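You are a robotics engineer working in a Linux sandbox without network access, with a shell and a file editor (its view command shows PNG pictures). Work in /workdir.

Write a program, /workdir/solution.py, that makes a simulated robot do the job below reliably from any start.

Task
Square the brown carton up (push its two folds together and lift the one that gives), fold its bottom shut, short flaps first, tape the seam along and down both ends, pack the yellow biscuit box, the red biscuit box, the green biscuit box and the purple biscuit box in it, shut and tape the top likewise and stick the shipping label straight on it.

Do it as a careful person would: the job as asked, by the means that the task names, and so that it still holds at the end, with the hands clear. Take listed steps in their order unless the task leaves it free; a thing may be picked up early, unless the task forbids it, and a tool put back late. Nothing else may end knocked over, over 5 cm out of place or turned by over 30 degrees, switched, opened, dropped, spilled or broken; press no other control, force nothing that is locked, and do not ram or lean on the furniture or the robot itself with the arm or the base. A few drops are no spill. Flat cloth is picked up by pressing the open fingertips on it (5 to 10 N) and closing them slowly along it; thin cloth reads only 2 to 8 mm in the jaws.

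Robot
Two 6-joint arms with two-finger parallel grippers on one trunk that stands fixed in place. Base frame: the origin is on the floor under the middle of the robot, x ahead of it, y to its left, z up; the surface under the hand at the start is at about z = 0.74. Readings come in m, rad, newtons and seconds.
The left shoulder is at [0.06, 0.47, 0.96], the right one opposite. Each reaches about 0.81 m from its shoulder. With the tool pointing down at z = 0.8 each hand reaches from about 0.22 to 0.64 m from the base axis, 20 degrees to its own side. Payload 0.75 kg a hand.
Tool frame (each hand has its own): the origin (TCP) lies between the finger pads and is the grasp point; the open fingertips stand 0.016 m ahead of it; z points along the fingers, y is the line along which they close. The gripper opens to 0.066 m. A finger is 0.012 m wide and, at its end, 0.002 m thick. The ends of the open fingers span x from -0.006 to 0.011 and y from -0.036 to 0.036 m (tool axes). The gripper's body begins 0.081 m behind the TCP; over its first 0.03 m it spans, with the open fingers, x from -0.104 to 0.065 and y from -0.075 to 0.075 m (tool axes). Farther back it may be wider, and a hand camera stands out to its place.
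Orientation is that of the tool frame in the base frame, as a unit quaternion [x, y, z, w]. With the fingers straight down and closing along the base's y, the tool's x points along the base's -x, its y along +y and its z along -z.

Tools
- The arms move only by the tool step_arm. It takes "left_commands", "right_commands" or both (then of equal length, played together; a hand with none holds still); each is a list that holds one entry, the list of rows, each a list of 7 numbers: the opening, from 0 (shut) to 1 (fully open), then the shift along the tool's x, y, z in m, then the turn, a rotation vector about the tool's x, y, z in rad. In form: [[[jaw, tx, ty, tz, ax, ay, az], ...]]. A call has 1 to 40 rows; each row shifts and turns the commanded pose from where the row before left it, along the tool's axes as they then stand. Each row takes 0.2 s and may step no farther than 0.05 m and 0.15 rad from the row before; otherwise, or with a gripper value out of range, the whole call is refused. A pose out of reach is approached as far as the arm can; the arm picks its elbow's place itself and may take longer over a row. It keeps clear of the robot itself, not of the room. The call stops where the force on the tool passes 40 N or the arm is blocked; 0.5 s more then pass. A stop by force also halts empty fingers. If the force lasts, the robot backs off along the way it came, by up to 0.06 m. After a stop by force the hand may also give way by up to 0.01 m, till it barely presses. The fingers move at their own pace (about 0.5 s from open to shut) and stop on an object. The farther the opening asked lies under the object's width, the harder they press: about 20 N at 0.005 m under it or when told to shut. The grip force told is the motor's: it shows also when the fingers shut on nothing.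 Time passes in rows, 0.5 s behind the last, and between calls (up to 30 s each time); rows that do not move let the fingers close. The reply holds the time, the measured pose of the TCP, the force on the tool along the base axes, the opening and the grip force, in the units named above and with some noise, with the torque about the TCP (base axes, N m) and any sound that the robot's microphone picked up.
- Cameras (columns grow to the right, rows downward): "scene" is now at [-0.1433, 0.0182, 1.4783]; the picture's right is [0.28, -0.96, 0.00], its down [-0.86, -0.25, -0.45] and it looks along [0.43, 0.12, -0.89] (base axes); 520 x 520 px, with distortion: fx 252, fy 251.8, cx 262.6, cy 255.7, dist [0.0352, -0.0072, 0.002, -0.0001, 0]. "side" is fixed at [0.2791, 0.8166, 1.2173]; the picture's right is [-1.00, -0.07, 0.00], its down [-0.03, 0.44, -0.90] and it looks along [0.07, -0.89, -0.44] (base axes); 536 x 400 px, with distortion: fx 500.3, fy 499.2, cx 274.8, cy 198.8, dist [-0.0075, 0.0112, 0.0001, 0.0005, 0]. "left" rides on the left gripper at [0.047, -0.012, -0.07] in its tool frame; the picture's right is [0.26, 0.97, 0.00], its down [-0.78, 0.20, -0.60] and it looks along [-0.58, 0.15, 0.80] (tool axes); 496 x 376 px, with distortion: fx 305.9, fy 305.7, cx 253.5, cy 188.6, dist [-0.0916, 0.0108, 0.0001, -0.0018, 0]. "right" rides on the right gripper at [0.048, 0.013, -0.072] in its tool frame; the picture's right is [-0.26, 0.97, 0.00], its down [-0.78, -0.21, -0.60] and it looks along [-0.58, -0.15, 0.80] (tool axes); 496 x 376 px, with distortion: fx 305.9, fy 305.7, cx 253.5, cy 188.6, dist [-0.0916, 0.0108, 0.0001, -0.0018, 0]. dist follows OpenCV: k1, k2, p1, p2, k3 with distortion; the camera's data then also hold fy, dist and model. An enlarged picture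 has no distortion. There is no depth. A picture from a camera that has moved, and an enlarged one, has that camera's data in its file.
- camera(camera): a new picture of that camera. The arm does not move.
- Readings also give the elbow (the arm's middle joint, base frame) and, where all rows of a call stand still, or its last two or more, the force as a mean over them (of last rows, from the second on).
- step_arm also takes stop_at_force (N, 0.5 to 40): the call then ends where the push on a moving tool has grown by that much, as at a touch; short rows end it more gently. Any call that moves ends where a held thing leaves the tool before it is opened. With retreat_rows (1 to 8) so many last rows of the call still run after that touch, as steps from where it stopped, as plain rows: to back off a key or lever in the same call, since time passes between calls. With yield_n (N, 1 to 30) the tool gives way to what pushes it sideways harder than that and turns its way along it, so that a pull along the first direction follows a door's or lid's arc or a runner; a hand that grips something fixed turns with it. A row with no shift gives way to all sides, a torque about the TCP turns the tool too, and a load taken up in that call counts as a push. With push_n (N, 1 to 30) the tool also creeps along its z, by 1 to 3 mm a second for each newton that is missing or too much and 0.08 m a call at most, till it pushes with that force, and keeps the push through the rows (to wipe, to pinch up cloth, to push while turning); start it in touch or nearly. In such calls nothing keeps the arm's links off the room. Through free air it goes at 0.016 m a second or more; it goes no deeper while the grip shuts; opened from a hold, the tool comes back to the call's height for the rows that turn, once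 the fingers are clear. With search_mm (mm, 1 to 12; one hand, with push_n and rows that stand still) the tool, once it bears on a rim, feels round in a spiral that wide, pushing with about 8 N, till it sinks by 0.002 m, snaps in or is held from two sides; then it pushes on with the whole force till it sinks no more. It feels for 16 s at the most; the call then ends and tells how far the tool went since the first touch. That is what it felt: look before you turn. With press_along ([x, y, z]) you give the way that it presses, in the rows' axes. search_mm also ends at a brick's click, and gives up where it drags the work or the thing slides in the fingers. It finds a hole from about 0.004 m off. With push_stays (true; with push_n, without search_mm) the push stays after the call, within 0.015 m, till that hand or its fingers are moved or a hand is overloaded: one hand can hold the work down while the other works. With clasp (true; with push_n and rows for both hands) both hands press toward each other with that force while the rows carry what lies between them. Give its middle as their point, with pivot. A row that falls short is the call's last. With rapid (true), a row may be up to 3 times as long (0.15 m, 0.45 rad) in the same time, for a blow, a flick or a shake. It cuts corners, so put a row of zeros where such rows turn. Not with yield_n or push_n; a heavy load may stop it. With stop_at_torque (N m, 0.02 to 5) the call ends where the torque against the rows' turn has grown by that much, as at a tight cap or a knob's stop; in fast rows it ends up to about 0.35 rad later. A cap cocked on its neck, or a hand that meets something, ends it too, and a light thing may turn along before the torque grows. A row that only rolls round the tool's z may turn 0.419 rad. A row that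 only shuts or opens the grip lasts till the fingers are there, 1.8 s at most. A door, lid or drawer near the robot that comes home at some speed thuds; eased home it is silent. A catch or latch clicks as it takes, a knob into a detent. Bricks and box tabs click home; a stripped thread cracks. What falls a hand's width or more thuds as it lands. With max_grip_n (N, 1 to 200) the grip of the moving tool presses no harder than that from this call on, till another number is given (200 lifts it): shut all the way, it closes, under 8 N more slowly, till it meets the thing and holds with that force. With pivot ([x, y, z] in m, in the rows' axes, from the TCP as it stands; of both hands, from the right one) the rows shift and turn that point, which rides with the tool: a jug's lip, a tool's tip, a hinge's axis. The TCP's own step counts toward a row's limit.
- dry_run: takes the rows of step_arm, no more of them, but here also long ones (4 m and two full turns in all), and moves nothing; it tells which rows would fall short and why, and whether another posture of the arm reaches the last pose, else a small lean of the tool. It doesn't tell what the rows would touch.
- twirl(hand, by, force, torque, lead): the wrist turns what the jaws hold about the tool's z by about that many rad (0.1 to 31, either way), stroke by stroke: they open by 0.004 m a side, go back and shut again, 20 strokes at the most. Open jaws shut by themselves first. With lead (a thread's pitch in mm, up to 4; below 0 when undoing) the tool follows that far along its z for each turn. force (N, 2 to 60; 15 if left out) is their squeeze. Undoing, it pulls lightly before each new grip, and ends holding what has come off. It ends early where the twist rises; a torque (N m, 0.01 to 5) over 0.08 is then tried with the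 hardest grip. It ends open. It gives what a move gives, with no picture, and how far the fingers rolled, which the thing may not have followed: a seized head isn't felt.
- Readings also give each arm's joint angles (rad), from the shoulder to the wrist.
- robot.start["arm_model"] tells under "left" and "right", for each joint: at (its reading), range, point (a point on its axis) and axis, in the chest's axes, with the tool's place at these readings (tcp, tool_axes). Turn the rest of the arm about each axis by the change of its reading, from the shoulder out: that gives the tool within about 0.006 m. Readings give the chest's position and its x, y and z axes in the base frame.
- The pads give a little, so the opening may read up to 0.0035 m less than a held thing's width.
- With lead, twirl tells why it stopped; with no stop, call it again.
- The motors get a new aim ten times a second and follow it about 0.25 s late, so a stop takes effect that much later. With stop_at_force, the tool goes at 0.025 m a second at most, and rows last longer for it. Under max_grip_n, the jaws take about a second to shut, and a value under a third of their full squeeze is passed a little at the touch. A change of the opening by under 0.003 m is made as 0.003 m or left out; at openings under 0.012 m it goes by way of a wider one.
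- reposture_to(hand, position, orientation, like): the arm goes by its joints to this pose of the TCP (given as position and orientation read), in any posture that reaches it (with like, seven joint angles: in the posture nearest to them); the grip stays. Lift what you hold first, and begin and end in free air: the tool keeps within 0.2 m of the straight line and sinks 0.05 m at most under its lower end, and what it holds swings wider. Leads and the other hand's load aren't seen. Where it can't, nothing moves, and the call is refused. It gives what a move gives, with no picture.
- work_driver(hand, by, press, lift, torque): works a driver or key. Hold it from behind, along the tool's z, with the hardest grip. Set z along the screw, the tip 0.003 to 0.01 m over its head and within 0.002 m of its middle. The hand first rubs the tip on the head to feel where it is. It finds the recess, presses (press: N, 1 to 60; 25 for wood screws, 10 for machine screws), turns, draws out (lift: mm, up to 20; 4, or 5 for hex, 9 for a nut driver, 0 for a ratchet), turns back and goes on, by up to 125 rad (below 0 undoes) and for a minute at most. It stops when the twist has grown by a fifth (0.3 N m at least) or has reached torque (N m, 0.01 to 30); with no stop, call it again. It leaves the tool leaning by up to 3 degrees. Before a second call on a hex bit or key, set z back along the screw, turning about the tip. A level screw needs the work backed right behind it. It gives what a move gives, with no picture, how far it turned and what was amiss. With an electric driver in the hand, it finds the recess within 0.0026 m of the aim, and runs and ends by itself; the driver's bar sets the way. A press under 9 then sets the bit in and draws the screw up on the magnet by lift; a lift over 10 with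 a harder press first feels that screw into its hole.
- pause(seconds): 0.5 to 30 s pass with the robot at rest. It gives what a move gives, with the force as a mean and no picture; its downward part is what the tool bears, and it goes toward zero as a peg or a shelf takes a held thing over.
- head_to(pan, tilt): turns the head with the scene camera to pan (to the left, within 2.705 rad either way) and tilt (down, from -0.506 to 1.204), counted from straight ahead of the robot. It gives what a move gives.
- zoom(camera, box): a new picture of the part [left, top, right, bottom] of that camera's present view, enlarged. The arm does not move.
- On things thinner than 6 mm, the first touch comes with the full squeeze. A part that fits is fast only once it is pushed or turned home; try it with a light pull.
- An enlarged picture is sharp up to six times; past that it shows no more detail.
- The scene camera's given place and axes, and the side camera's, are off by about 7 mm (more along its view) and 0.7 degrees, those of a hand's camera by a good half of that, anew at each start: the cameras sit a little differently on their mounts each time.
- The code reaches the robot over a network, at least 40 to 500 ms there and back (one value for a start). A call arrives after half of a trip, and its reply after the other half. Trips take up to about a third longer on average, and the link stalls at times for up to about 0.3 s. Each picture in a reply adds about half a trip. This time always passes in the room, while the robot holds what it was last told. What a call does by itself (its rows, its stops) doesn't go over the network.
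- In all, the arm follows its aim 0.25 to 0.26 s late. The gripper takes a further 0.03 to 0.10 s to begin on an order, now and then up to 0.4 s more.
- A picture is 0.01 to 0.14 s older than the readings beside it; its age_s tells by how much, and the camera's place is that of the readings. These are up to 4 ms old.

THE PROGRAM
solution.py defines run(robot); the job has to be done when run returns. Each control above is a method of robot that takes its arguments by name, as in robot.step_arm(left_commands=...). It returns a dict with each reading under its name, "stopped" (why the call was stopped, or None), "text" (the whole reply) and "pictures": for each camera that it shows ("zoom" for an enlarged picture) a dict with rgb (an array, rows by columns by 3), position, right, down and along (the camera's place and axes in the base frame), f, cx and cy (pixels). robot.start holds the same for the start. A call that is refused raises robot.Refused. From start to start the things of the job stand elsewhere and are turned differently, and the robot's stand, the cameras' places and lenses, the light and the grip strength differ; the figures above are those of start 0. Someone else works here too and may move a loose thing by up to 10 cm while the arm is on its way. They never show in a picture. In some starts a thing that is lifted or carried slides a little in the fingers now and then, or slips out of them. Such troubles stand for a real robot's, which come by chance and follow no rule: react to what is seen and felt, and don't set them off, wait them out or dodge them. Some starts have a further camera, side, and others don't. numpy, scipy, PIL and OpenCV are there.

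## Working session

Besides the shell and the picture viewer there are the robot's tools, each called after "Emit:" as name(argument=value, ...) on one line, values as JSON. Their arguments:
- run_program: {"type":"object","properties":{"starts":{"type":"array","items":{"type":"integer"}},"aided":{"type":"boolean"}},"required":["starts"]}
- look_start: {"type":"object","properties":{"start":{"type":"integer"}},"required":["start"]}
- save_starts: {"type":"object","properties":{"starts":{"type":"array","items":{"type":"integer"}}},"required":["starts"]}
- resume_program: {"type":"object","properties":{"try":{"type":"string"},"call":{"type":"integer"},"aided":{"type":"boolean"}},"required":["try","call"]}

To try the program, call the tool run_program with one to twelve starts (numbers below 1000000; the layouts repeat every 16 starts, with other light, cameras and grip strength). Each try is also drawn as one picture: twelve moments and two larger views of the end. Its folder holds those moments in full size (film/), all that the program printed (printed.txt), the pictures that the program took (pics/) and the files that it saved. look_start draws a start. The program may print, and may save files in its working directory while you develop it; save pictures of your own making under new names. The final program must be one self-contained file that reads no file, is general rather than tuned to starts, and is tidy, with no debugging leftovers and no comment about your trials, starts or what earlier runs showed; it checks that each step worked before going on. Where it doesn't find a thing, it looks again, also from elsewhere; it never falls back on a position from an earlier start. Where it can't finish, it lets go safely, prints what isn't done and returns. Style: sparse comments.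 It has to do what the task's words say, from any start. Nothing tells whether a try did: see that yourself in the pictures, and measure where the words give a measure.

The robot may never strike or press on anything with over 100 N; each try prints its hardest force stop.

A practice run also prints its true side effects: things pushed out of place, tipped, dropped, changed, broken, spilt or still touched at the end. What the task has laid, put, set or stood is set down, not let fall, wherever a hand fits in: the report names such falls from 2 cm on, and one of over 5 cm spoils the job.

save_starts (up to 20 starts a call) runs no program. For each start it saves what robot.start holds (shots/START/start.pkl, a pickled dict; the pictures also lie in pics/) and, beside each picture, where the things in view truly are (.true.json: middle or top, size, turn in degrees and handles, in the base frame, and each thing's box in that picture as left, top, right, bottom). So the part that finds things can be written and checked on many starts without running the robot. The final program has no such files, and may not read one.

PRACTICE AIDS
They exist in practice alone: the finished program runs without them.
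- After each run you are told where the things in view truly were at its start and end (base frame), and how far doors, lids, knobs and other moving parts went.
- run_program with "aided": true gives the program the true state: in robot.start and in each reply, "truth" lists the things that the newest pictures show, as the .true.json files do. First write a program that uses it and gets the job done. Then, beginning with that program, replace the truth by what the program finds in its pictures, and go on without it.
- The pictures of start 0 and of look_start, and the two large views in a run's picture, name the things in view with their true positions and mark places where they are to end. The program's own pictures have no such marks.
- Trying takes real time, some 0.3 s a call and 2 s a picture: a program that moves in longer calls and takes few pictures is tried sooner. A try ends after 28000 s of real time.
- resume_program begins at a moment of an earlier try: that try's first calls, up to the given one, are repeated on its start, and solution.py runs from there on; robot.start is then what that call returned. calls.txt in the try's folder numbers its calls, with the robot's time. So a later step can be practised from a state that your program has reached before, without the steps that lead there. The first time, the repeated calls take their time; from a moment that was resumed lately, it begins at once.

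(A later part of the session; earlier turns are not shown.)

```bash
cd /workdir && cat src/job.py
```

```text
NOSE = np.array([0.243, 0, -0.029])
GRIP, SWING = 0.015, 41
UPSIDE_DOWN, RIGHT_WAY_UP = TABLE + WALL + FLAP, TABLE + WALL + 0.0015
GUN_WEIGHT = 3.6 * Z
# The end walls' angle, the tilt that keeps the left one off the hand, and the squeeze that the creases need.
SQUARING = ((6, 0, 8), (7.5, 0, 20), (13, 0, 19), (20, 0, 13), (30, 0, 12), (45, 0, 11), (60, 0, 9),
            (75, 3, 8), (90, 8, 7), (105, 15, 6.5), (120, 25, 6), (137, 36, 6.5))
# Ways to take a box: tilt, side tilt, yaw, offset along it and which end is which.
PACKING = ranked(lambda tilt, side, yaw, offset, end: abs(tilt - 18) + 1.2 * abs(side) + 1.2 * abs(yaw) - 600 * offset,
                 (18, 10, 25), (0, -8, 8, -15, 15), (0, -10, 10), (0.018, 0.011), (0, 180))
FETCHING = ranked(lambda tilt, side, yaw, offset, end: 0.3 * abs(tilt - 15) + 1.2 * abs(side) + 1.2 * abs(yaw) + 300 * abs(offset),
                  (15, 0, 25, 35), (0, -10, 10, -20, 20), (0, -12, 12), (0, -0.02, 0.02), (0, 180))


def leaning(outward, forward=0.0):
    """Fingers down and closing along y, the wrist leant to the left and toward the robot."""
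    return turn(Y, -forward) @ turn(X, -outward) @ DOWN


def inward(s, pitch):
    """Fingers pointing in from the left (s = 1) or right end, closing across, the camera block on top."""
    return aim([0, -s * cos(pitch), -sin(pitch)], -s * X)


def upright(R):
    return R if R[2, 0] < 0 else R @ turn(Z, 180)


HANGING = frame(aim([cos(SWING), 0, sin(SWING)], Y), [GRIP, 0, 0]) @ frame(None, [-0.004, 0, -0.012])


def gun_at(C, y, z, lean, x=0.0):
    """The gun travelling toward the carton's right end with its roller's middle at (x, y, z)."""
    G = np.column_stack([[0, -sin(lean), -cos(lean)], [0, cos(lean), -sin(lean)], X])
    return C @ frame(G, np.array([x, y, z]) - G @ ROLLER)


def body(C, flaps=0.0):
    """The standing carton as a block, with this much of its flaps above C."""
    return part(C, [0, 0, (TABLE - C[2, 3] + flaps) / 2], [2 * WIDE + 0.006, 2 * LONG + 0.006, C[2, 3] - TABLE + flaps])


def squeeze(T, force):
    """Both hands' push toward each other along the y of T."""
    return {hand: -s * force * T[:3, 1] for hand, s in SIGNS}


def pincer(pitch, yaw, depth):
    """Fingertips at the origin, closing up and down."""
    R = turn(Z, yaw) @ aim([cos(pitch), 0, -sin(pitch)], Z)
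    return tip_at(depth * unit(R[:, 2] * [1, 1, 0]), R)


def dabber(L, x, z):
    return L @ tip_at([x, 0, z], upright(aim([-cos(60), 0, -sin(60)], Y)))


def hold(grip):
    """A box in the tool's frame once it has lined up with the pads."""
    B = inv(grip)
    return frame(aim(B[:3, 2] * [1, 0, 1], np.sign(B[1, 1]) * Y), B[:3, 3] * [1, 0, 1])


def descent(T):
    return [shifted(T, 0.07 * Z - 0.02 * T[:3, 2]), shifted(T, 0.025 * Z), T]


def has_room(hand, T, others):
    return (max(map(slack, postures(hand, T)), default=-1) > 0.04 and gap(hand_points(T, 1), others) > 0.004
            and gap(at(T, BODY), others) > 0.012 and best_posture(hand, descent(T))[0] > 0.04)


def grips(box, others, ways):
    """The hands that can take a box, each with its pose in the box's frame, best first."""
    hands = sorted(HANDS, key=lambda h: np.linalg.norm(box.T[:3, 3] - SHOULDER[h]))
    for tilt, side, yaw, offset, end in ways:
        depth = 0.0135 + 0.0002 * abs(side)
        grip = frame(turn(Z, end)) @ tip_at([offset, 0, box.half[2] - depth], turn(Z, yaw) @ turn(X, side) @ leaning(0, tilt))
        yield from ((hand, grip) for hand in hands if has_room(hand, box.T @ grip, others))


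class Moves:
    """The hands' movements; with a rehearsal for a rig, they are only thought through."""

    def __init__(self, rig, sight):
        self.rig, self.sight, self.grip = rig, sight, HANGING

    def trial(self, floor):
        trial = copy.copy(self)
        trial.rig = Rehearsal(self.rig, floor)
        trial.sight = Foresight(trial.rig, self.sight)
        return trial

    def choose(self, step, choices):
        """The choice with which a step leaves most room and has fewest boxes in its way; early ones are preferred."""
        best, merit, handicap = None, self.rig.floor, 0.0
        for choice in choices:
            handicap += 0.004 * (merit > 0.2)
            if merit + handicap >= 1:
                break
            trial = self.trial(merit + handicap)
            try:
                step(trial, *choice)
            except Failed:
                continue
            value = trial.rig.rating - handicap - 0.1 * len(trial.rig.in_the_way)
            if value > merit:
                best, merit = choice, value
        self.note(f"rated {step.__name__} {merit:.2f}", best)
        if best is None:
            raise Failed("the hands have no room for it")
        return best

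    def perform(self, step, choices):
        return step(self, *self.choose(step, choices))

    def both(self, pose, *steps, **options):
        """Play pose(s, *step) with the left hand (s = 1) and the right."""
        return self.rig.move(*[[pose(s, *np.atleast_1d(step)) for step in steps] for _, s in SIGNS], **options)

    def enter_both(self, pose, *steps):
        for hand, s in SIGNS:
            self.rig.enter(hand, [pose(s, *np.atleast_1d(step)) for step in steps])

    def jaws(self, width, rest=1):
        self.rig.move(jaw={h: width for h in HANDS}, rest=rest)

    def pinch_both(self):
        self.jaws(0, rest=2)
        self.note("pinched")
        for hand in HANDS:
            self.rig.check_grip(hand, "flap", 0.001, 0.005)

    def note(self, *what):
        pass

    def lift_off(self, hand):
        self.rig.go(hand, push=np.zeros(3))
        self.rig.go(hand, shifted(self.rig.goal(hand), 0.04 * Z), speed=0.1)

    def drag(self, F, goal, x, bulge):
        """Press two fingertips on the flat carton and slide it to goal."""
        def carton(share):
            return shifted(blend(F, goal, share), bulge * sin(180 * share) * Y)

        def finger(s, share, up=0.0):
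            T = carton(share)
            return tip_at(at(T, [x, 0.11 * s - WIDE, 0.009 + up]), T[:3, :3] @ leaning(6 * s, 6))

        for share in (1, 0.7, 0.4):
            self.rig.fits(part(carton(share), [0, -WIDE, 0.005], [0.227, 0.325, 0.01]))
        self.jaws(0, rest=0)
        self.enter_both(finger, (0, 0.07), 0, 0.5, 1, (1, 0.07))
        self.sight.confirm("carton")
        self.both(finger, (0, 0.015), rest=1)
        self.rig.settle(*HANDS, within=0.002)
        self.both(finger, 0, speed=0.04, push=dict.fromkeys(HANDS, -7 * Z), rest=1)
        self.both(finger, 0.25, 0.5, 0.75, 1, speed=0.05, spin=0.25, rest=2)
        self.both(finger, (1, 0.015), speed=0.05, push=dict.fromkeys(HANDS, 0 * Z))
        self.both(finger, (1, 0.07))

    def square(self, F, start, travel, x, forward):
        """Push the two folds together, lift the right one and take the end walls well past upright; it moves right by travel."""
        rig, table = self.rig, {1: 0.0, -1: 0.0}

        def fold(s, angle, tilt=0.0, back=0.0, up=0.0):
            y, z = s * back - LONG - travel * (cos(start) - cos(min(angle, 90))), table[s] + up + 0.003
            if s > 0:
                R = leaning(max(34, angle - tilt - 45), forward)
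                return F @ tip_at([x, y + 2 * LONG * cos(tilt), z + 2 * LONG * sin(tilt) - 0.0015], R, -0.0015)
            return F @ tip_at([0, y - 2 * WIDE * cos(angle - tilt), z + 2 * WIDE * sin(angle - tilt)], leaning(-max(14, tilt + 8)), -0.033)

        def tips():
            return np.array([at(inv(F) @ rig.pose(hand), [0, side, TIP]) for hand, side in zip(HANDS, (-0.0015, -0.033))])

        def press(angle, tilt, force):
            along = F[:3, :3] @ turn(X, tilt) @ unit([0, LONG + WIDE * cos(angle), -WIDE * sin(angle)])
            self.both(fold, (angle, tilt), speed=0.05, push={hand: -s * force * along - Z * (tilt > 0) for hand, s in SIGNS})
            if angle in (30, 75, 105, 137, 90): self.note(f"{angle}")
            return np.linalg.norm(np.subtract(*tips()))

        rig.move(jaw={"left": 0, "right": 1})
        self.enter_both(fold, (start, 0, 0.012, 0.1), (start, 0, 0.012))
        self.sight.confirm("carton")
        self.both(fold, (start, 0, 0.012, 0.015), rest=1)
        rig.settle(*HANDS, within=0.002)
        if start < 10:
            rig.move(fold(1, 0, 0, 0.012, -0.0055), fold(-1, 0, 0, 0.012, -0.007), speed=0.04, rest=1)
            table = dict(zip(table, tips()[:, 2]))
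        self.both(fold, (start, 0, 0.01), speed=0.03, rest=1)
        rig.settle(*HANDS, within=0.0007)
        diagonal = press(start, 0, 5)
        for stage in SQUARING:
            if stage[0] > start + 1 and press(*stage) > diagonal - 0.005 and start < 10 and stage[0] >= 30:
                press(start, 0, 5)
                raise Failed("the carton did not open")
        rig.pause(6)
        for stage in ((120, 21, 4), (105, 11, 2), (90, 3, 0)):
            press(*stage)
        rig.fits(part(F, [0, -travel * cos(start), 0.07], [0.227, 0.21, 0.14]))
        self.both(fold, (90, 3, 0.015, 0.002), speed=0.04, push=squeeze(F, 0))
        self.both(fold, (90, 3, 0.04, 0.05), speed=0.1)
        rig.park()
        return F @ frame(None, [0, -travel * cos(start), 0])

    def stand(self, K, C, pitch=41):
        """Take the lying carton by the short flaps at its near end and stand it with that end up."""
        rig = self.rig
        end = C @ frame(np.column_stack([Y, X, -Z]), [0, 0, -WALL / 2])
        R = aim([0, -cos(pitch), sin(pitch)], X)
        R = R if R[1, 0] < 0 else R @ turn(Z, 180)

        def carton(share, up):
            T = blend(K, end, share)
            if up:
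                T[2, 3] = TABLE + up + (end[2, 3] - TABLE) * sin(90 * share) + 0.07 * cos(90 * share) + 0.02 * sin(180 * share)
            return T

        def pinch(s, share, back=0.0, up=0.0):
            return carton(share, up) @ tip_at(np.array([s * (LONG + 0.0015), 0.011, -0.092]) - back * R[:, 2], R)

        way = [(v, 0, 0.012) for v in np.linspace(0, 1, 12)] + [(1,)]
        self.jaws(0.7, rest=0)
        self.enter_both(pinch, (0, 0.06, 0.07), (0, 0.05), (0,), *way)
        self.sight.confirm("carton")
        self.both(pinch, (0, 0.05), rest=1)
        rig.settle(*HANDS, within=0.002)
        self.both(pinch, (0,), speed=0.06, rest=1)
        self.pinch_both()
        for share in np.linspace(0, 1, 6):
            rig.fits(part(carton(share, 0.012), [0, 0, (end[2, 3] - TABLE - 0.1135) / 2], [0.206, 0.14, end[2, 3] - TABLE + 0.1135]))
        self.both(pinch, *way[:-1], speed=0.1)
        self.both(pinch, (1,), speed=0.04, rest=1)

    def let_go_stood(self, C, *hands):
        self.rig.move(jaw={h: 0.6 for h in hands}, push={h: np.zeros(3) for h in hands}, rest=2)
        self.rig.move(**{h: [C @ tip_at([0.005, s * LONG, up], leaning(0, tilt)) for up, tilt in ((0.07, -35), (0.11, -10))]
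                         for h, s in SIGNS if h in hands}, speed=0.12)

    def flare(self, C):
        """While the left hand holds the carton down, bend its far flap outward to make room for packing."""
        rig = self.rig

        def pinch(angle, back=0.0):
            R = upright(inward(-1, 45))
            return C @ frame(turn(Y, angle), [WIDE, 0, 0]) @ tip_at(np.array([0.0015, -0.035, 0.05]) - back * R[:, 2], R)

        bend = [pinch(a) for a in np.linspace(0, 75, 7)]
        rig.go("right", jaw=0.5)
        rig.enter("right", [pinch(0, 0.05)] + bend + [pinch(40, 0.05)])
        rig.settle("right", within=0.002)
        rig.move(right=bend[0], speed=0.06, push={"left": -10 * Z}, rest=1)
        rig.go("right", jaw=0, rest=2)
        rig.check_grip("right", "flap", 0.001, 0.005)
        rig.fits(part(C, [0.03, 0, 0.03], [0.2, 0.206, 0.07]))
        rig.go("right", bend, spin=0.4, rest=1)
        self.note("bent")
        rig.pause(15)
        rig.go("right", [pinch(55), pinch(40)], spin=0.4, rest=1)
        rig.go("right", jaw=0.4, rest=1)
        rig.go("right", pinch(40, 0.05), speed=0.1)

    def short_flaps(self, C):
        """Fold both short flaps far in and hold them until their creases have set."""
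        def finger(s, angle, r=0.046, up=0.0):
            p = [0.013, s * (LONG + 0.0015 - r * sin(angle)), r * cos(angle) - 0.0035 + up]
            return C @ tip_at(p, leaning(s * np.interp(angle, (30, 80, 100, 140), (12.5, 17, 17, 12.5)), 8))

        self.jaws(0, rest=0)
        self.enter_both(finger, (-30, 0.06, 0.06), (-30, 0.06), (90,), (146,))
        self.sight.confirm("carton")
        self.both(finger, (-30, 0.06), rest=1)
        self.rig.settle(*HANDS, within=0.002)
        self.both(finger, (0, 0.054), 30, 55, 80, 100, 120, 140, 150, speed=0.08, rest=1)
        self.note("short over")
        self.rig.pause(30)
        self.rig.pause(20)
        self.both(finger, 120, 100, 80, 55, (55, 0.05, 0.07), speed=0.1)

    def long_flaps(self, C, flare, middle, goal, far=86, rest=45):
        """Pinch the long flaps at opposite ends, slide the carton to middle, bend them to far and slide it on to goal."""
        def carton(share):
            return blend(C, middle, share) if share <= 1 else blend(middle, goal, share - 1)

        def pinch(s, angle, share=1.0, back=0.0, up=0.0):
            R = upright(inward(s, 31.5))
            angle = max(angle, -flare if s < 0 else 0)
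            T = shifted(carton(share), up * Z) @ frame(turn(Y, s * angle), [-s * WIDE, 0, 0])
            return T @ tip_at(np.array([-s * 0.0015, s * 0.08, 0.045]) - back * R[:, 2], R)

        start = -flare
        slide = [(0, v, 0, 0.004) for v in np.linspace(0, 1, 5)] + [0]
        bend = list(np.linspace(0, far, 9))
        ease = list(np.linspace(far, rest, 4))
        onward = [(rest, v, 0, 0.003) for v in np.linspace(1, 2, 5)] * (middle is not goal) + [(rest, 2)]
        self.jaws(0.6, rest=0)
        self.enter_both(pinch, (start, 0, 0.06, 0.04), (start, 0, 0.05), (start, 0), (start / 2, 0), *slide, *bend, *ease, *onward, (rest, 2, 0.05))
        self.sight.confirm("carton")
        self.both(pinch, (start, 0, 0.05), rest=1)
        self.rig.settle(*HANDS, within=0.002)
        self.both(pinch, (start, 0), speed=0.08, rest=1)
        self.pinch_both()
        self.both(pinch, (start / 2, 0), (0, 0), spin=0.4)
        for share in (0.5, 1, 1.5, 2):
            self.rig.fits(body(carton(share), 0.05))
        self.both(pinch, *slide, speed=0.08, spin=0.3, rest=1)
        self.note("slid")
        self.both(pinch, *bend, spin=0.4, rest=1)
        self.note("bent")
        self.rig.pause(25)
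        self.both(pinch, *ease, spin=0.4, rest=1)
        self.both(pinch, *onward, speed=0.08, spin=0.3, rest=1)
        self.jaws(0.4)
        self.both(pinch, (rest, 2, 0.05), (rest, 2, 0.06, 0.05), speed=0.1)

    def press_shut(self, C, pitch=35, yaw=0):
        """Press both long flaps flat with the left hand's open fingers."""
        rig = self.rig
        path = [C @ tip_at([0, 0.04, z], upright(turn(Z, yaw) @ inward(1, pitch))) for z in (0.085, 0.06, 0.012, 0.005)]
        rig.move(jaw={"left": 1.0})
        rig.enter("left", path)
        self.sight.confirm("carton")
        rig.place(left=path[1], within=0.002)
        rig.go("left", path[2], speed=0.05, push=-7 * Z)
        rig.move(jaw={"left": 0.65}, rest=1)
        rig.go("left", path[3], push=-18 * Z, rest=1)
        self.note("pressed")

    def gun_way(self, G, steps=((0, 8), (10, 7), (20, 5), (30, 4), (40, 2), (50, 1))):
        """From the grip on the lying gun up an arc about its nose; steps pair its rise with the hand's lean."""
        grip = np.array([GRIP, 0, 0])
        return [G @ frame(leaning(0, lean), NOSE + turn(Y, rise) @ (grip - NOSE) - leaning(0, lean) @ PINCH) for rise, lean in steps]

    def take_gun(self, G):
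        """Lift the gun so that it hangs from the fingers, and swing it to their near side."""
        rig = self.rig
        way = self.gun_way(G)
        rig.move(jaw={"right": 0.7})
        rig.enter("right", [shifted(way[0], 0.12 * Z)] + way)
        self.sight.confirm("gun")
        for name in GUN_PIECES:
            rig.room.pop(name, None)
        rig.place(right=shifted(way[0], 0.04 * Z), within=0.002)
        rig.place(right=way[0], speed=0.08)
        rig.go("right", way[0], jaw=0, rest=2)
        rig.check_grip("right", "tape gun", 0.017, 0.026)
        rig.load["right"] = gun_blocks(inv(way[0]) @ G)[:1]
        del self.sight.seen["gun"]
        rig.go("right", way, speed=0.08, push=GUN_WEIGHT / 2)
        high = [way[-1][0, 3] - 0.06, way[-1][1, 3], 1.06]
        rig.go("right", [frame(G[:3, :3] @ DOWN, high)], speed=0.08, push=GUN_WEIGHT, rest=2)
        self.note("hanging")
        self.grip, over = HANGING, SWING + 32
        for _ in range(3):
            rig.go("right", [frame(turn(Z, 25) @ leaning(0, a), [0.34, -0.43, 1.13]) for a in (25, over, SWING)], speed=0.1, spin=0.4, rest=2)
            self.grip = self.grip_on_gun()
            short = SWING - degrees(atan2(self.grip[0, 0], self.grip[0, 2]))
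            if short < 2:
                break
            over = min(over + 0.8 * short + 1, 88)
        self.note("swung")

    def return_gun(self, G):
        """Lean the gun forward, stand it on its nose and lay it down."""
        rig = self.rig
        way = self.gun_way(G, ((55, SWING + 32), (50, SWING + 20), (45, 45), (40, 25), (30, 12), (20, 8), (10, 8), (0, 8)))
        high = shifted(way[0], 0.11 * Z)
        rig.go("right", [frame(G[:3, :3] @ leaning(0, SWING), high[:3, 3]), high], speed=0.1, spin=0.4, rest=2)
        self.note("swung back")
        rig.go("right", way[0], speed=0.08, rest=1)
        self.note("nose")
        rig.go("right", way[:4], speed=0.08, spin=0.4, push=GUN_WEIGHT / 2, rest=1)
        self.note("half")
        rig.go("right", way[4:], speed=0.08, push=np.zeros(3), rest=1)
        self.note("laid")
        rig.move(jaw={"right": 0.8}, rest=1)
        rig.load["right"] = []
        rig.room.update(zip(GUN_PIECES, gun_blocks(G)))
        self.sight.seen["gun"] = gun_parts(G)
        rig.go("right", shifted(rig.goal("right"), 0.13 * Z))

    def hold_aside(self, C, pitch=36, yaw=55, roll=0):
        """Pin the carton down by its near edge, clear of the seam."""
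        rig = self.rig
        path = [C @ tip_at([-0.042, 0.02, z], upright(turn(Z, yaw) @ inward(1, pitch)) @ turn(Z, roll)) for z in (0.04, 0.008, 0.003)]
        self.lift_off("left")
        rig.move(jaw={"left": 0})
        rig.enter("left", path)
        rig.settle("left", within=0.002)
        rig.go("left", path[1], speed=0.05)
        rig.go("left", path[2], push=-22 * Z, rest=1)
        self.note("pinned")

    def grip_on_gun(self):
        self.rig.check_grip("right", "tape gun", 0.017, 0.03)
        H = self.sight.held_gun(self.grip)
        self.rig.load["right"] = gun_blocks(inv(H))
        return H

    def roll(self, C, H, *steps, **options):
        self.rig.go("right", [gun_at(C, *step) @ H for step in steps], **{"speed": 0.04, "rest": 1, **options})
        self.note(f"{steps[-1]}")

    def poise(self, C, *steps, **options):
        """Carry the gun through free air, see how it hangs and set its roller right; returns the grip."""
        H = self.grip
        self.rig.go("right", [gun_at(C, *step) @ H for step in steps], **{"speed": 0.1, "spin": 0.5, "rest": 1, **options})
        H = self.grip = self.grip_on_gun()
        self.rig.place(right=gun_at(C, *steps[-1]) @ H, speed=0.06, within=0.002)
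        self.note(f"poised {steps[-1]}")
        return H

    def tack(self, C):
        H = self.poise(C, (-0.16, 0.07, -12), (-0.04, 0.045, -10))
        self.roll(C, H, (-0.025, 0.03, -10), (-0.025, 0.016, -8))
        self.roll(C, H, (-0.025, 0.012, -8), push=-4 * Z)
        self.roll(C, H, (-0.085, 0.012, -8))
        self.roll(C, H, (-0.085, 0.03, -10), push=GUN_WEIGHT)
        self.roll(C, H, (-0.15, 0.09, -20), speed=0.08)

    def strip(self, C):
        """Lay one strip up the left end, along the seam and down the right end, and cut it."""
        rig, along = self.rig, C[:3, 1]
        self.grip = self.grip_on_gun()
        self.poise(C, (0, 0.07, -20), (0.145, 0.05, -20))
        H = self.poise(C, (0.145, 0, -15), (0.135, -0.038, -8), speed=0.06)
        self.roll(C, H, (0.1, -0.038, -4), (0.08, -0.038, 0), (0.06, -0.038, 3))
        self.roll(C, H, (0.06, -0.02, 3), (0.06, -0.004, 3))
        H = self.poise(C, (0.115, -0.004, -6), (0.12, 0.03, -8), (0.1, 0.035, -8), speed=0.05)
        self.roll(C, H, (0.088, 0.028, -6), (0.088, 0.012, -4), push=-6 * Z)
        self.roll(C, H, (-0.09, 0.012, -10))
        self.roll(C, H, (-0.095, 0.028, -15), push=GUN_WEIGHT)
        self.poise(C, (-0.115, 0.04, -40), (-0.13, 0.035, -60), (-0.135, 0.03, -80))
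        H = self.poise(C, (-0.13, -0.006, -80), speed=0.06)
        y = -0.115
        for _ in range(4):
            rig.move(right=gun_at(C, y, -0.006, -80) @ H, push={"right": GUN_WEIGHT + 6 * along, "left": -22 * Z - 4 * along}, speed=0.04, rest=1)
            self.note(f"bear {y:.3f}")
            ahead = -rig.lag("right") @ along
            if ahead < 0.003:
                break
            y += ahead
        self.roll(C, H, (y, -0.027, -80))
        rig.move(right=gun_at(C, y - 0.025, -0.025, -80) @ H, push={"right": GUN_WEIGHT, "left": -22 * Z}, speed=0.04)
        self.roll(C, H, (-0.2, 0.03, -55), speed=0.08)

    def slide(self, C, goal):
        """Clasp the end walls between the open fingertips and slide the carton to goal."""
        def clasp(s, share, back=0.0, up=0.0):
            return blend(C, goal, share) @ tip_at([0.018, s * (LONG + 0.002 + back), up - 0.016], upright(inward(s, 9)))

        self.jaws(0.9, rest=0)
        self.enter_both(clasp, (0, 0.03, 0.08), (0, 0.02), 0, 0.5, 1, (1, 0.03, 0.06))
        self.sight.confirm("carton")
        self.both(clasp, (0, 0.02), speed=0.1, rest=1)
        self.rig.settle(*HANDS, within=0.002)
        self.both(clasp, 0, speed=0.04, push=squeeze(C, 10), rest=1)
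        for share in (0.5, 1):
            self.rig.fits(body(blend(C, goal, share)))
        self.both(clasp, 0.25, 0.5, 0.75, 1, speed=0.08, spin=0.3, push=squeeze(goal, 10), rest=1)
        self.both(clasp, (1, 0.02), speed=0.05, push=squeeze(goal, 0))
        self.both(clasp, (1, 0.04, 0.03))

    def lay_down(self, C, x, pitch):
        """Clasp the end walls between three fingertips and tip the carton onto its far wall, its middle at x."""
        def carton(share, up=0.0):
            z = TABLE + up + (WIDE + 0.0035) * sin(90 * share) + (WALL / 2 + FLAP) * cos(90 * share)
            return flat(C[0, 3] + share * (x - C[0, 3]), C[1, 3], z, yaw_of(C)) @ frame(turn(Y, 90 * share))

        def clasp(s, share, back=0.0, up=0.0):
            B = carton(share, up)
            R = C[:3, :3] @ turn(Y, 0 if s > 0 else 90 * share - 45) @ upright(inward(s, pitch))
            return tip_at(at(B, [-0.046 if s > 0 else -0.036, s * (LONG + 0.002 + back), 0.005]), R)

        roll = [(v, 0, 0.008 * min(1, 5 * v, 5 - 5 * v)) for v in np.linspace(0, 1, 11)]
        self.rig.move(jaw={"left": 0, "right": 0.85})
        self.enter_both(clasp, (0, 0.03, 0.06), (0, 0.02), *roll, (1, 0.03, 0.06))
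        self.sight.confirm("carton")
        self.both(clasp, (0, 0.02), speed=0.1, rest=1)
        self.rig.settle(*HANDS, within=0.002)
        self.both(clasp, 0, speed=0.04, push=squeeze(C, 11), rest=1)
        self.note("clasped")
        for share in (0.3, 0.6, 1):
            self.rig.fits(part(carton(share), [0, 0, -FLAP / 2], [0.14, 0.206, WALL + FLAP]))
        self.both(clasp, *roll[1:], speed=0.08, spin=0.4, rest=1)
        self.note("rolled")
        self.both(clasp, (1, 0.02), speed=0.05, push=squeeze(C, 0))
        self.both(clasp, (1, 0.04, 0.08))
        return flat(x, C[1, 3], TABLE, yaw_of(C))

    def pick(self, name, hand, grip):
        rig, box = self.rig, self.rig.room[name]
        way = descent(box.T @ grip)
        self.rig.park(OTHER[hand])
        rig.go(hand, jaw=1.0)
        rig.enter(hand, way)
        self.sight.confirm(name)
        del rig.room[name], self.sight.seen[name]
        rig.place(**{hand: way[1]}, speed=0.1)
        rig.go(hand, way[2], speed=0.06, rest=1)
        rig.go(hand, jaw=0, rest=1)
        self.note(f"gripped {name}")
        rig.check_grip(hand, f"{name} box", 2 * box.half[1] - 0.006, 2 * box.half[1] + 0.004)
        rig.load[hand], self.taken_at = [Block(hold(grip), 2 * box.half, name)], box.T @ inv(hold(grip))
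        rig.go(hand, way[::-1], speed=0.1)

    def put_down(self, hand, T):
        """Set the held box down on the table with the hand at T."""
        rig, (box,) = self.rig, self.rig.load[hand]
        way = descent(shifted(T, (TABLE + 0.002 - at(T, box.points())[:, 2].min()) * Z))
        rig.enter(hand, way)
        rig.settle(hand, within=0.002)
        rig.check_grip(hand, f"{box.colour} box", 0.025, 0.055)
        rig.go(hand, way, speed=0.08, rest=1)
        rig.go(hand, jaw=1.0, rest=1)
        rig.load[hand] = []
        rig.go(hand, way[::-1], speed=0.1)

    def put_in(self, hand, C, ys, floor, lean):
        """Lower the held box at the first of ys, slide it through the others and let go."""
        rig, (box,) = self.rig, self.rig.load[hand]

        def held(y, up=0.0):
            R = C[:3, :3] @ turn(Z, 60 * y) @ turn(X, 400 * y) @ leaning(0, lean)
            P = box.points() @ R.T
            middle = at(C, [0.017, y, 0]) - (R @ box.T[:3, 3] @ C[:3, 0]) * C[:3, 0] - TIP * (R[:, 2] @ C[:3, 1]) * C[:3, 1]
            return frame(R, [*middle[:2], TABLE + floor + 0.003 + up - P[:, 2].min()])

        def shaft(y):
            inner = np.clip(y, -0.03, 0.03)
            return [held(inner, 0.18 - floor), held(inner, 0.06), held(y, 0.02), held(y)]

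        way = shaft(ys[0]) + [held(y) for y in ys[1:]]
        rig.enter(hand, way)
        rig.settle(hand, within=0.002)
        rig.check_grip(hand, f"{box.colour} box", 0.025, 0.055)
        rig.go(hand, way, speed=0.08, rest=1)
        self.note("down")
        rig.go(hand, jaw=(2 * box.half[1] + 0.0107) / 0.066, rest=1)
        rig.load[hand] = []
        rig.go(hand, shaft(ys[-1])[::-1], speed=0.1)

    def peel(self, L, pitch, yaw):
        """Pinch the label's free end and lift it off the feeder."""
        rig = self.rig
        way = [L @ flat(-0.033 - back, 0, up, 0) @ pincer(pitch, yaw, depth) for back, up, depth in
               ((0, 0.005, -0.035), (0, 0.005, 0), (0.01, 0.022, 0), (0.03, 0.07, 0))]
        rig.go("left", jaw=0.45)
        rig.enter("left", way)
        self.sight.confirm("feeder")
        rig.room.pop("label", None)
        rig.settle("left")
        rig.go("left", way[1], speed=0.05, rest=1)
        rig.go("left", jaw=0, rest=2)
        rig.go("left", way[2:], speed=0.035, rest=1)
        self.note("peeled")

    def lay_label(self, goal, pitch, yaw):
        """Lower the label about its far end, pin that down with the right hand and let go."""
        rig = self.rig

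        def pinch(rise, up=0.0, depth=0.0):
            return aimed @ flat(0.045 - 0.078 * cos(rise), 0, 0.078 * sin(rise) + up, 0) @ pincer(pitch - 5, yaw, depth)

        aimed = goal
        rig.enter("left", [pinch(32, 0.015), pinch(7), pinch(7, 0.06, -0.09)])
        rig.settle("left")
        hanging = goal @ frame(None, [0.045, 0, 0.015]) @ frame(turn(Y, 32)) @ frame(None, [-0.045, 0, 0])
        aimed = hanging @ inv(self.sight.loose_label(hanging, (0.005, 0.005, 5))) @ goal
        rig.go("right", jaw=0.45)
        rig.enter("right", [dabber(goal, 0.06, 0.06), dabber(goal, 0.028, 0)])
        rig.place(left=pinch(32, 0.015))
        rig.go("left", [pinch(rise) for rise in (32, 25, 18, 12, 7)], speed=0.03, rest=1)
        self.note("laid")
        rig.place(right=dabber(goal, 0.028, 0.015), speed=0.1)
        rig.go("right", dabber(goal, 0.028, 0), speed=0.03, push=-6 * Z, rest=2)
        rig.go("left", pinch(7, 0.003), jaw=0.15, rest=1)
        rig.go("left", pinch(7, 0.006, -0.03), speed=0.03, rest=1)
        rig.go("left", pinch(7, 0.06, -0.09), speed=0.1)
        self.rig.park("left")
        for along in (0.0, -0.03):
            rig.go("right", shifted(rig.goal("right"), 0.012 * Z), speed=0.05, push=np.zeros(3))
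            rig.place(right=dabber(goal, along, 0.012), speed=0.06, within=0.002)
            rig.go("right", dabber(goal, along, 0), speed=0.03, push=-6 * Z, rest=2)
        rig.go("right", shifted(rig.goal("right"), 0.05 * Z), speed=0.05, push=np.zeros(3))
```

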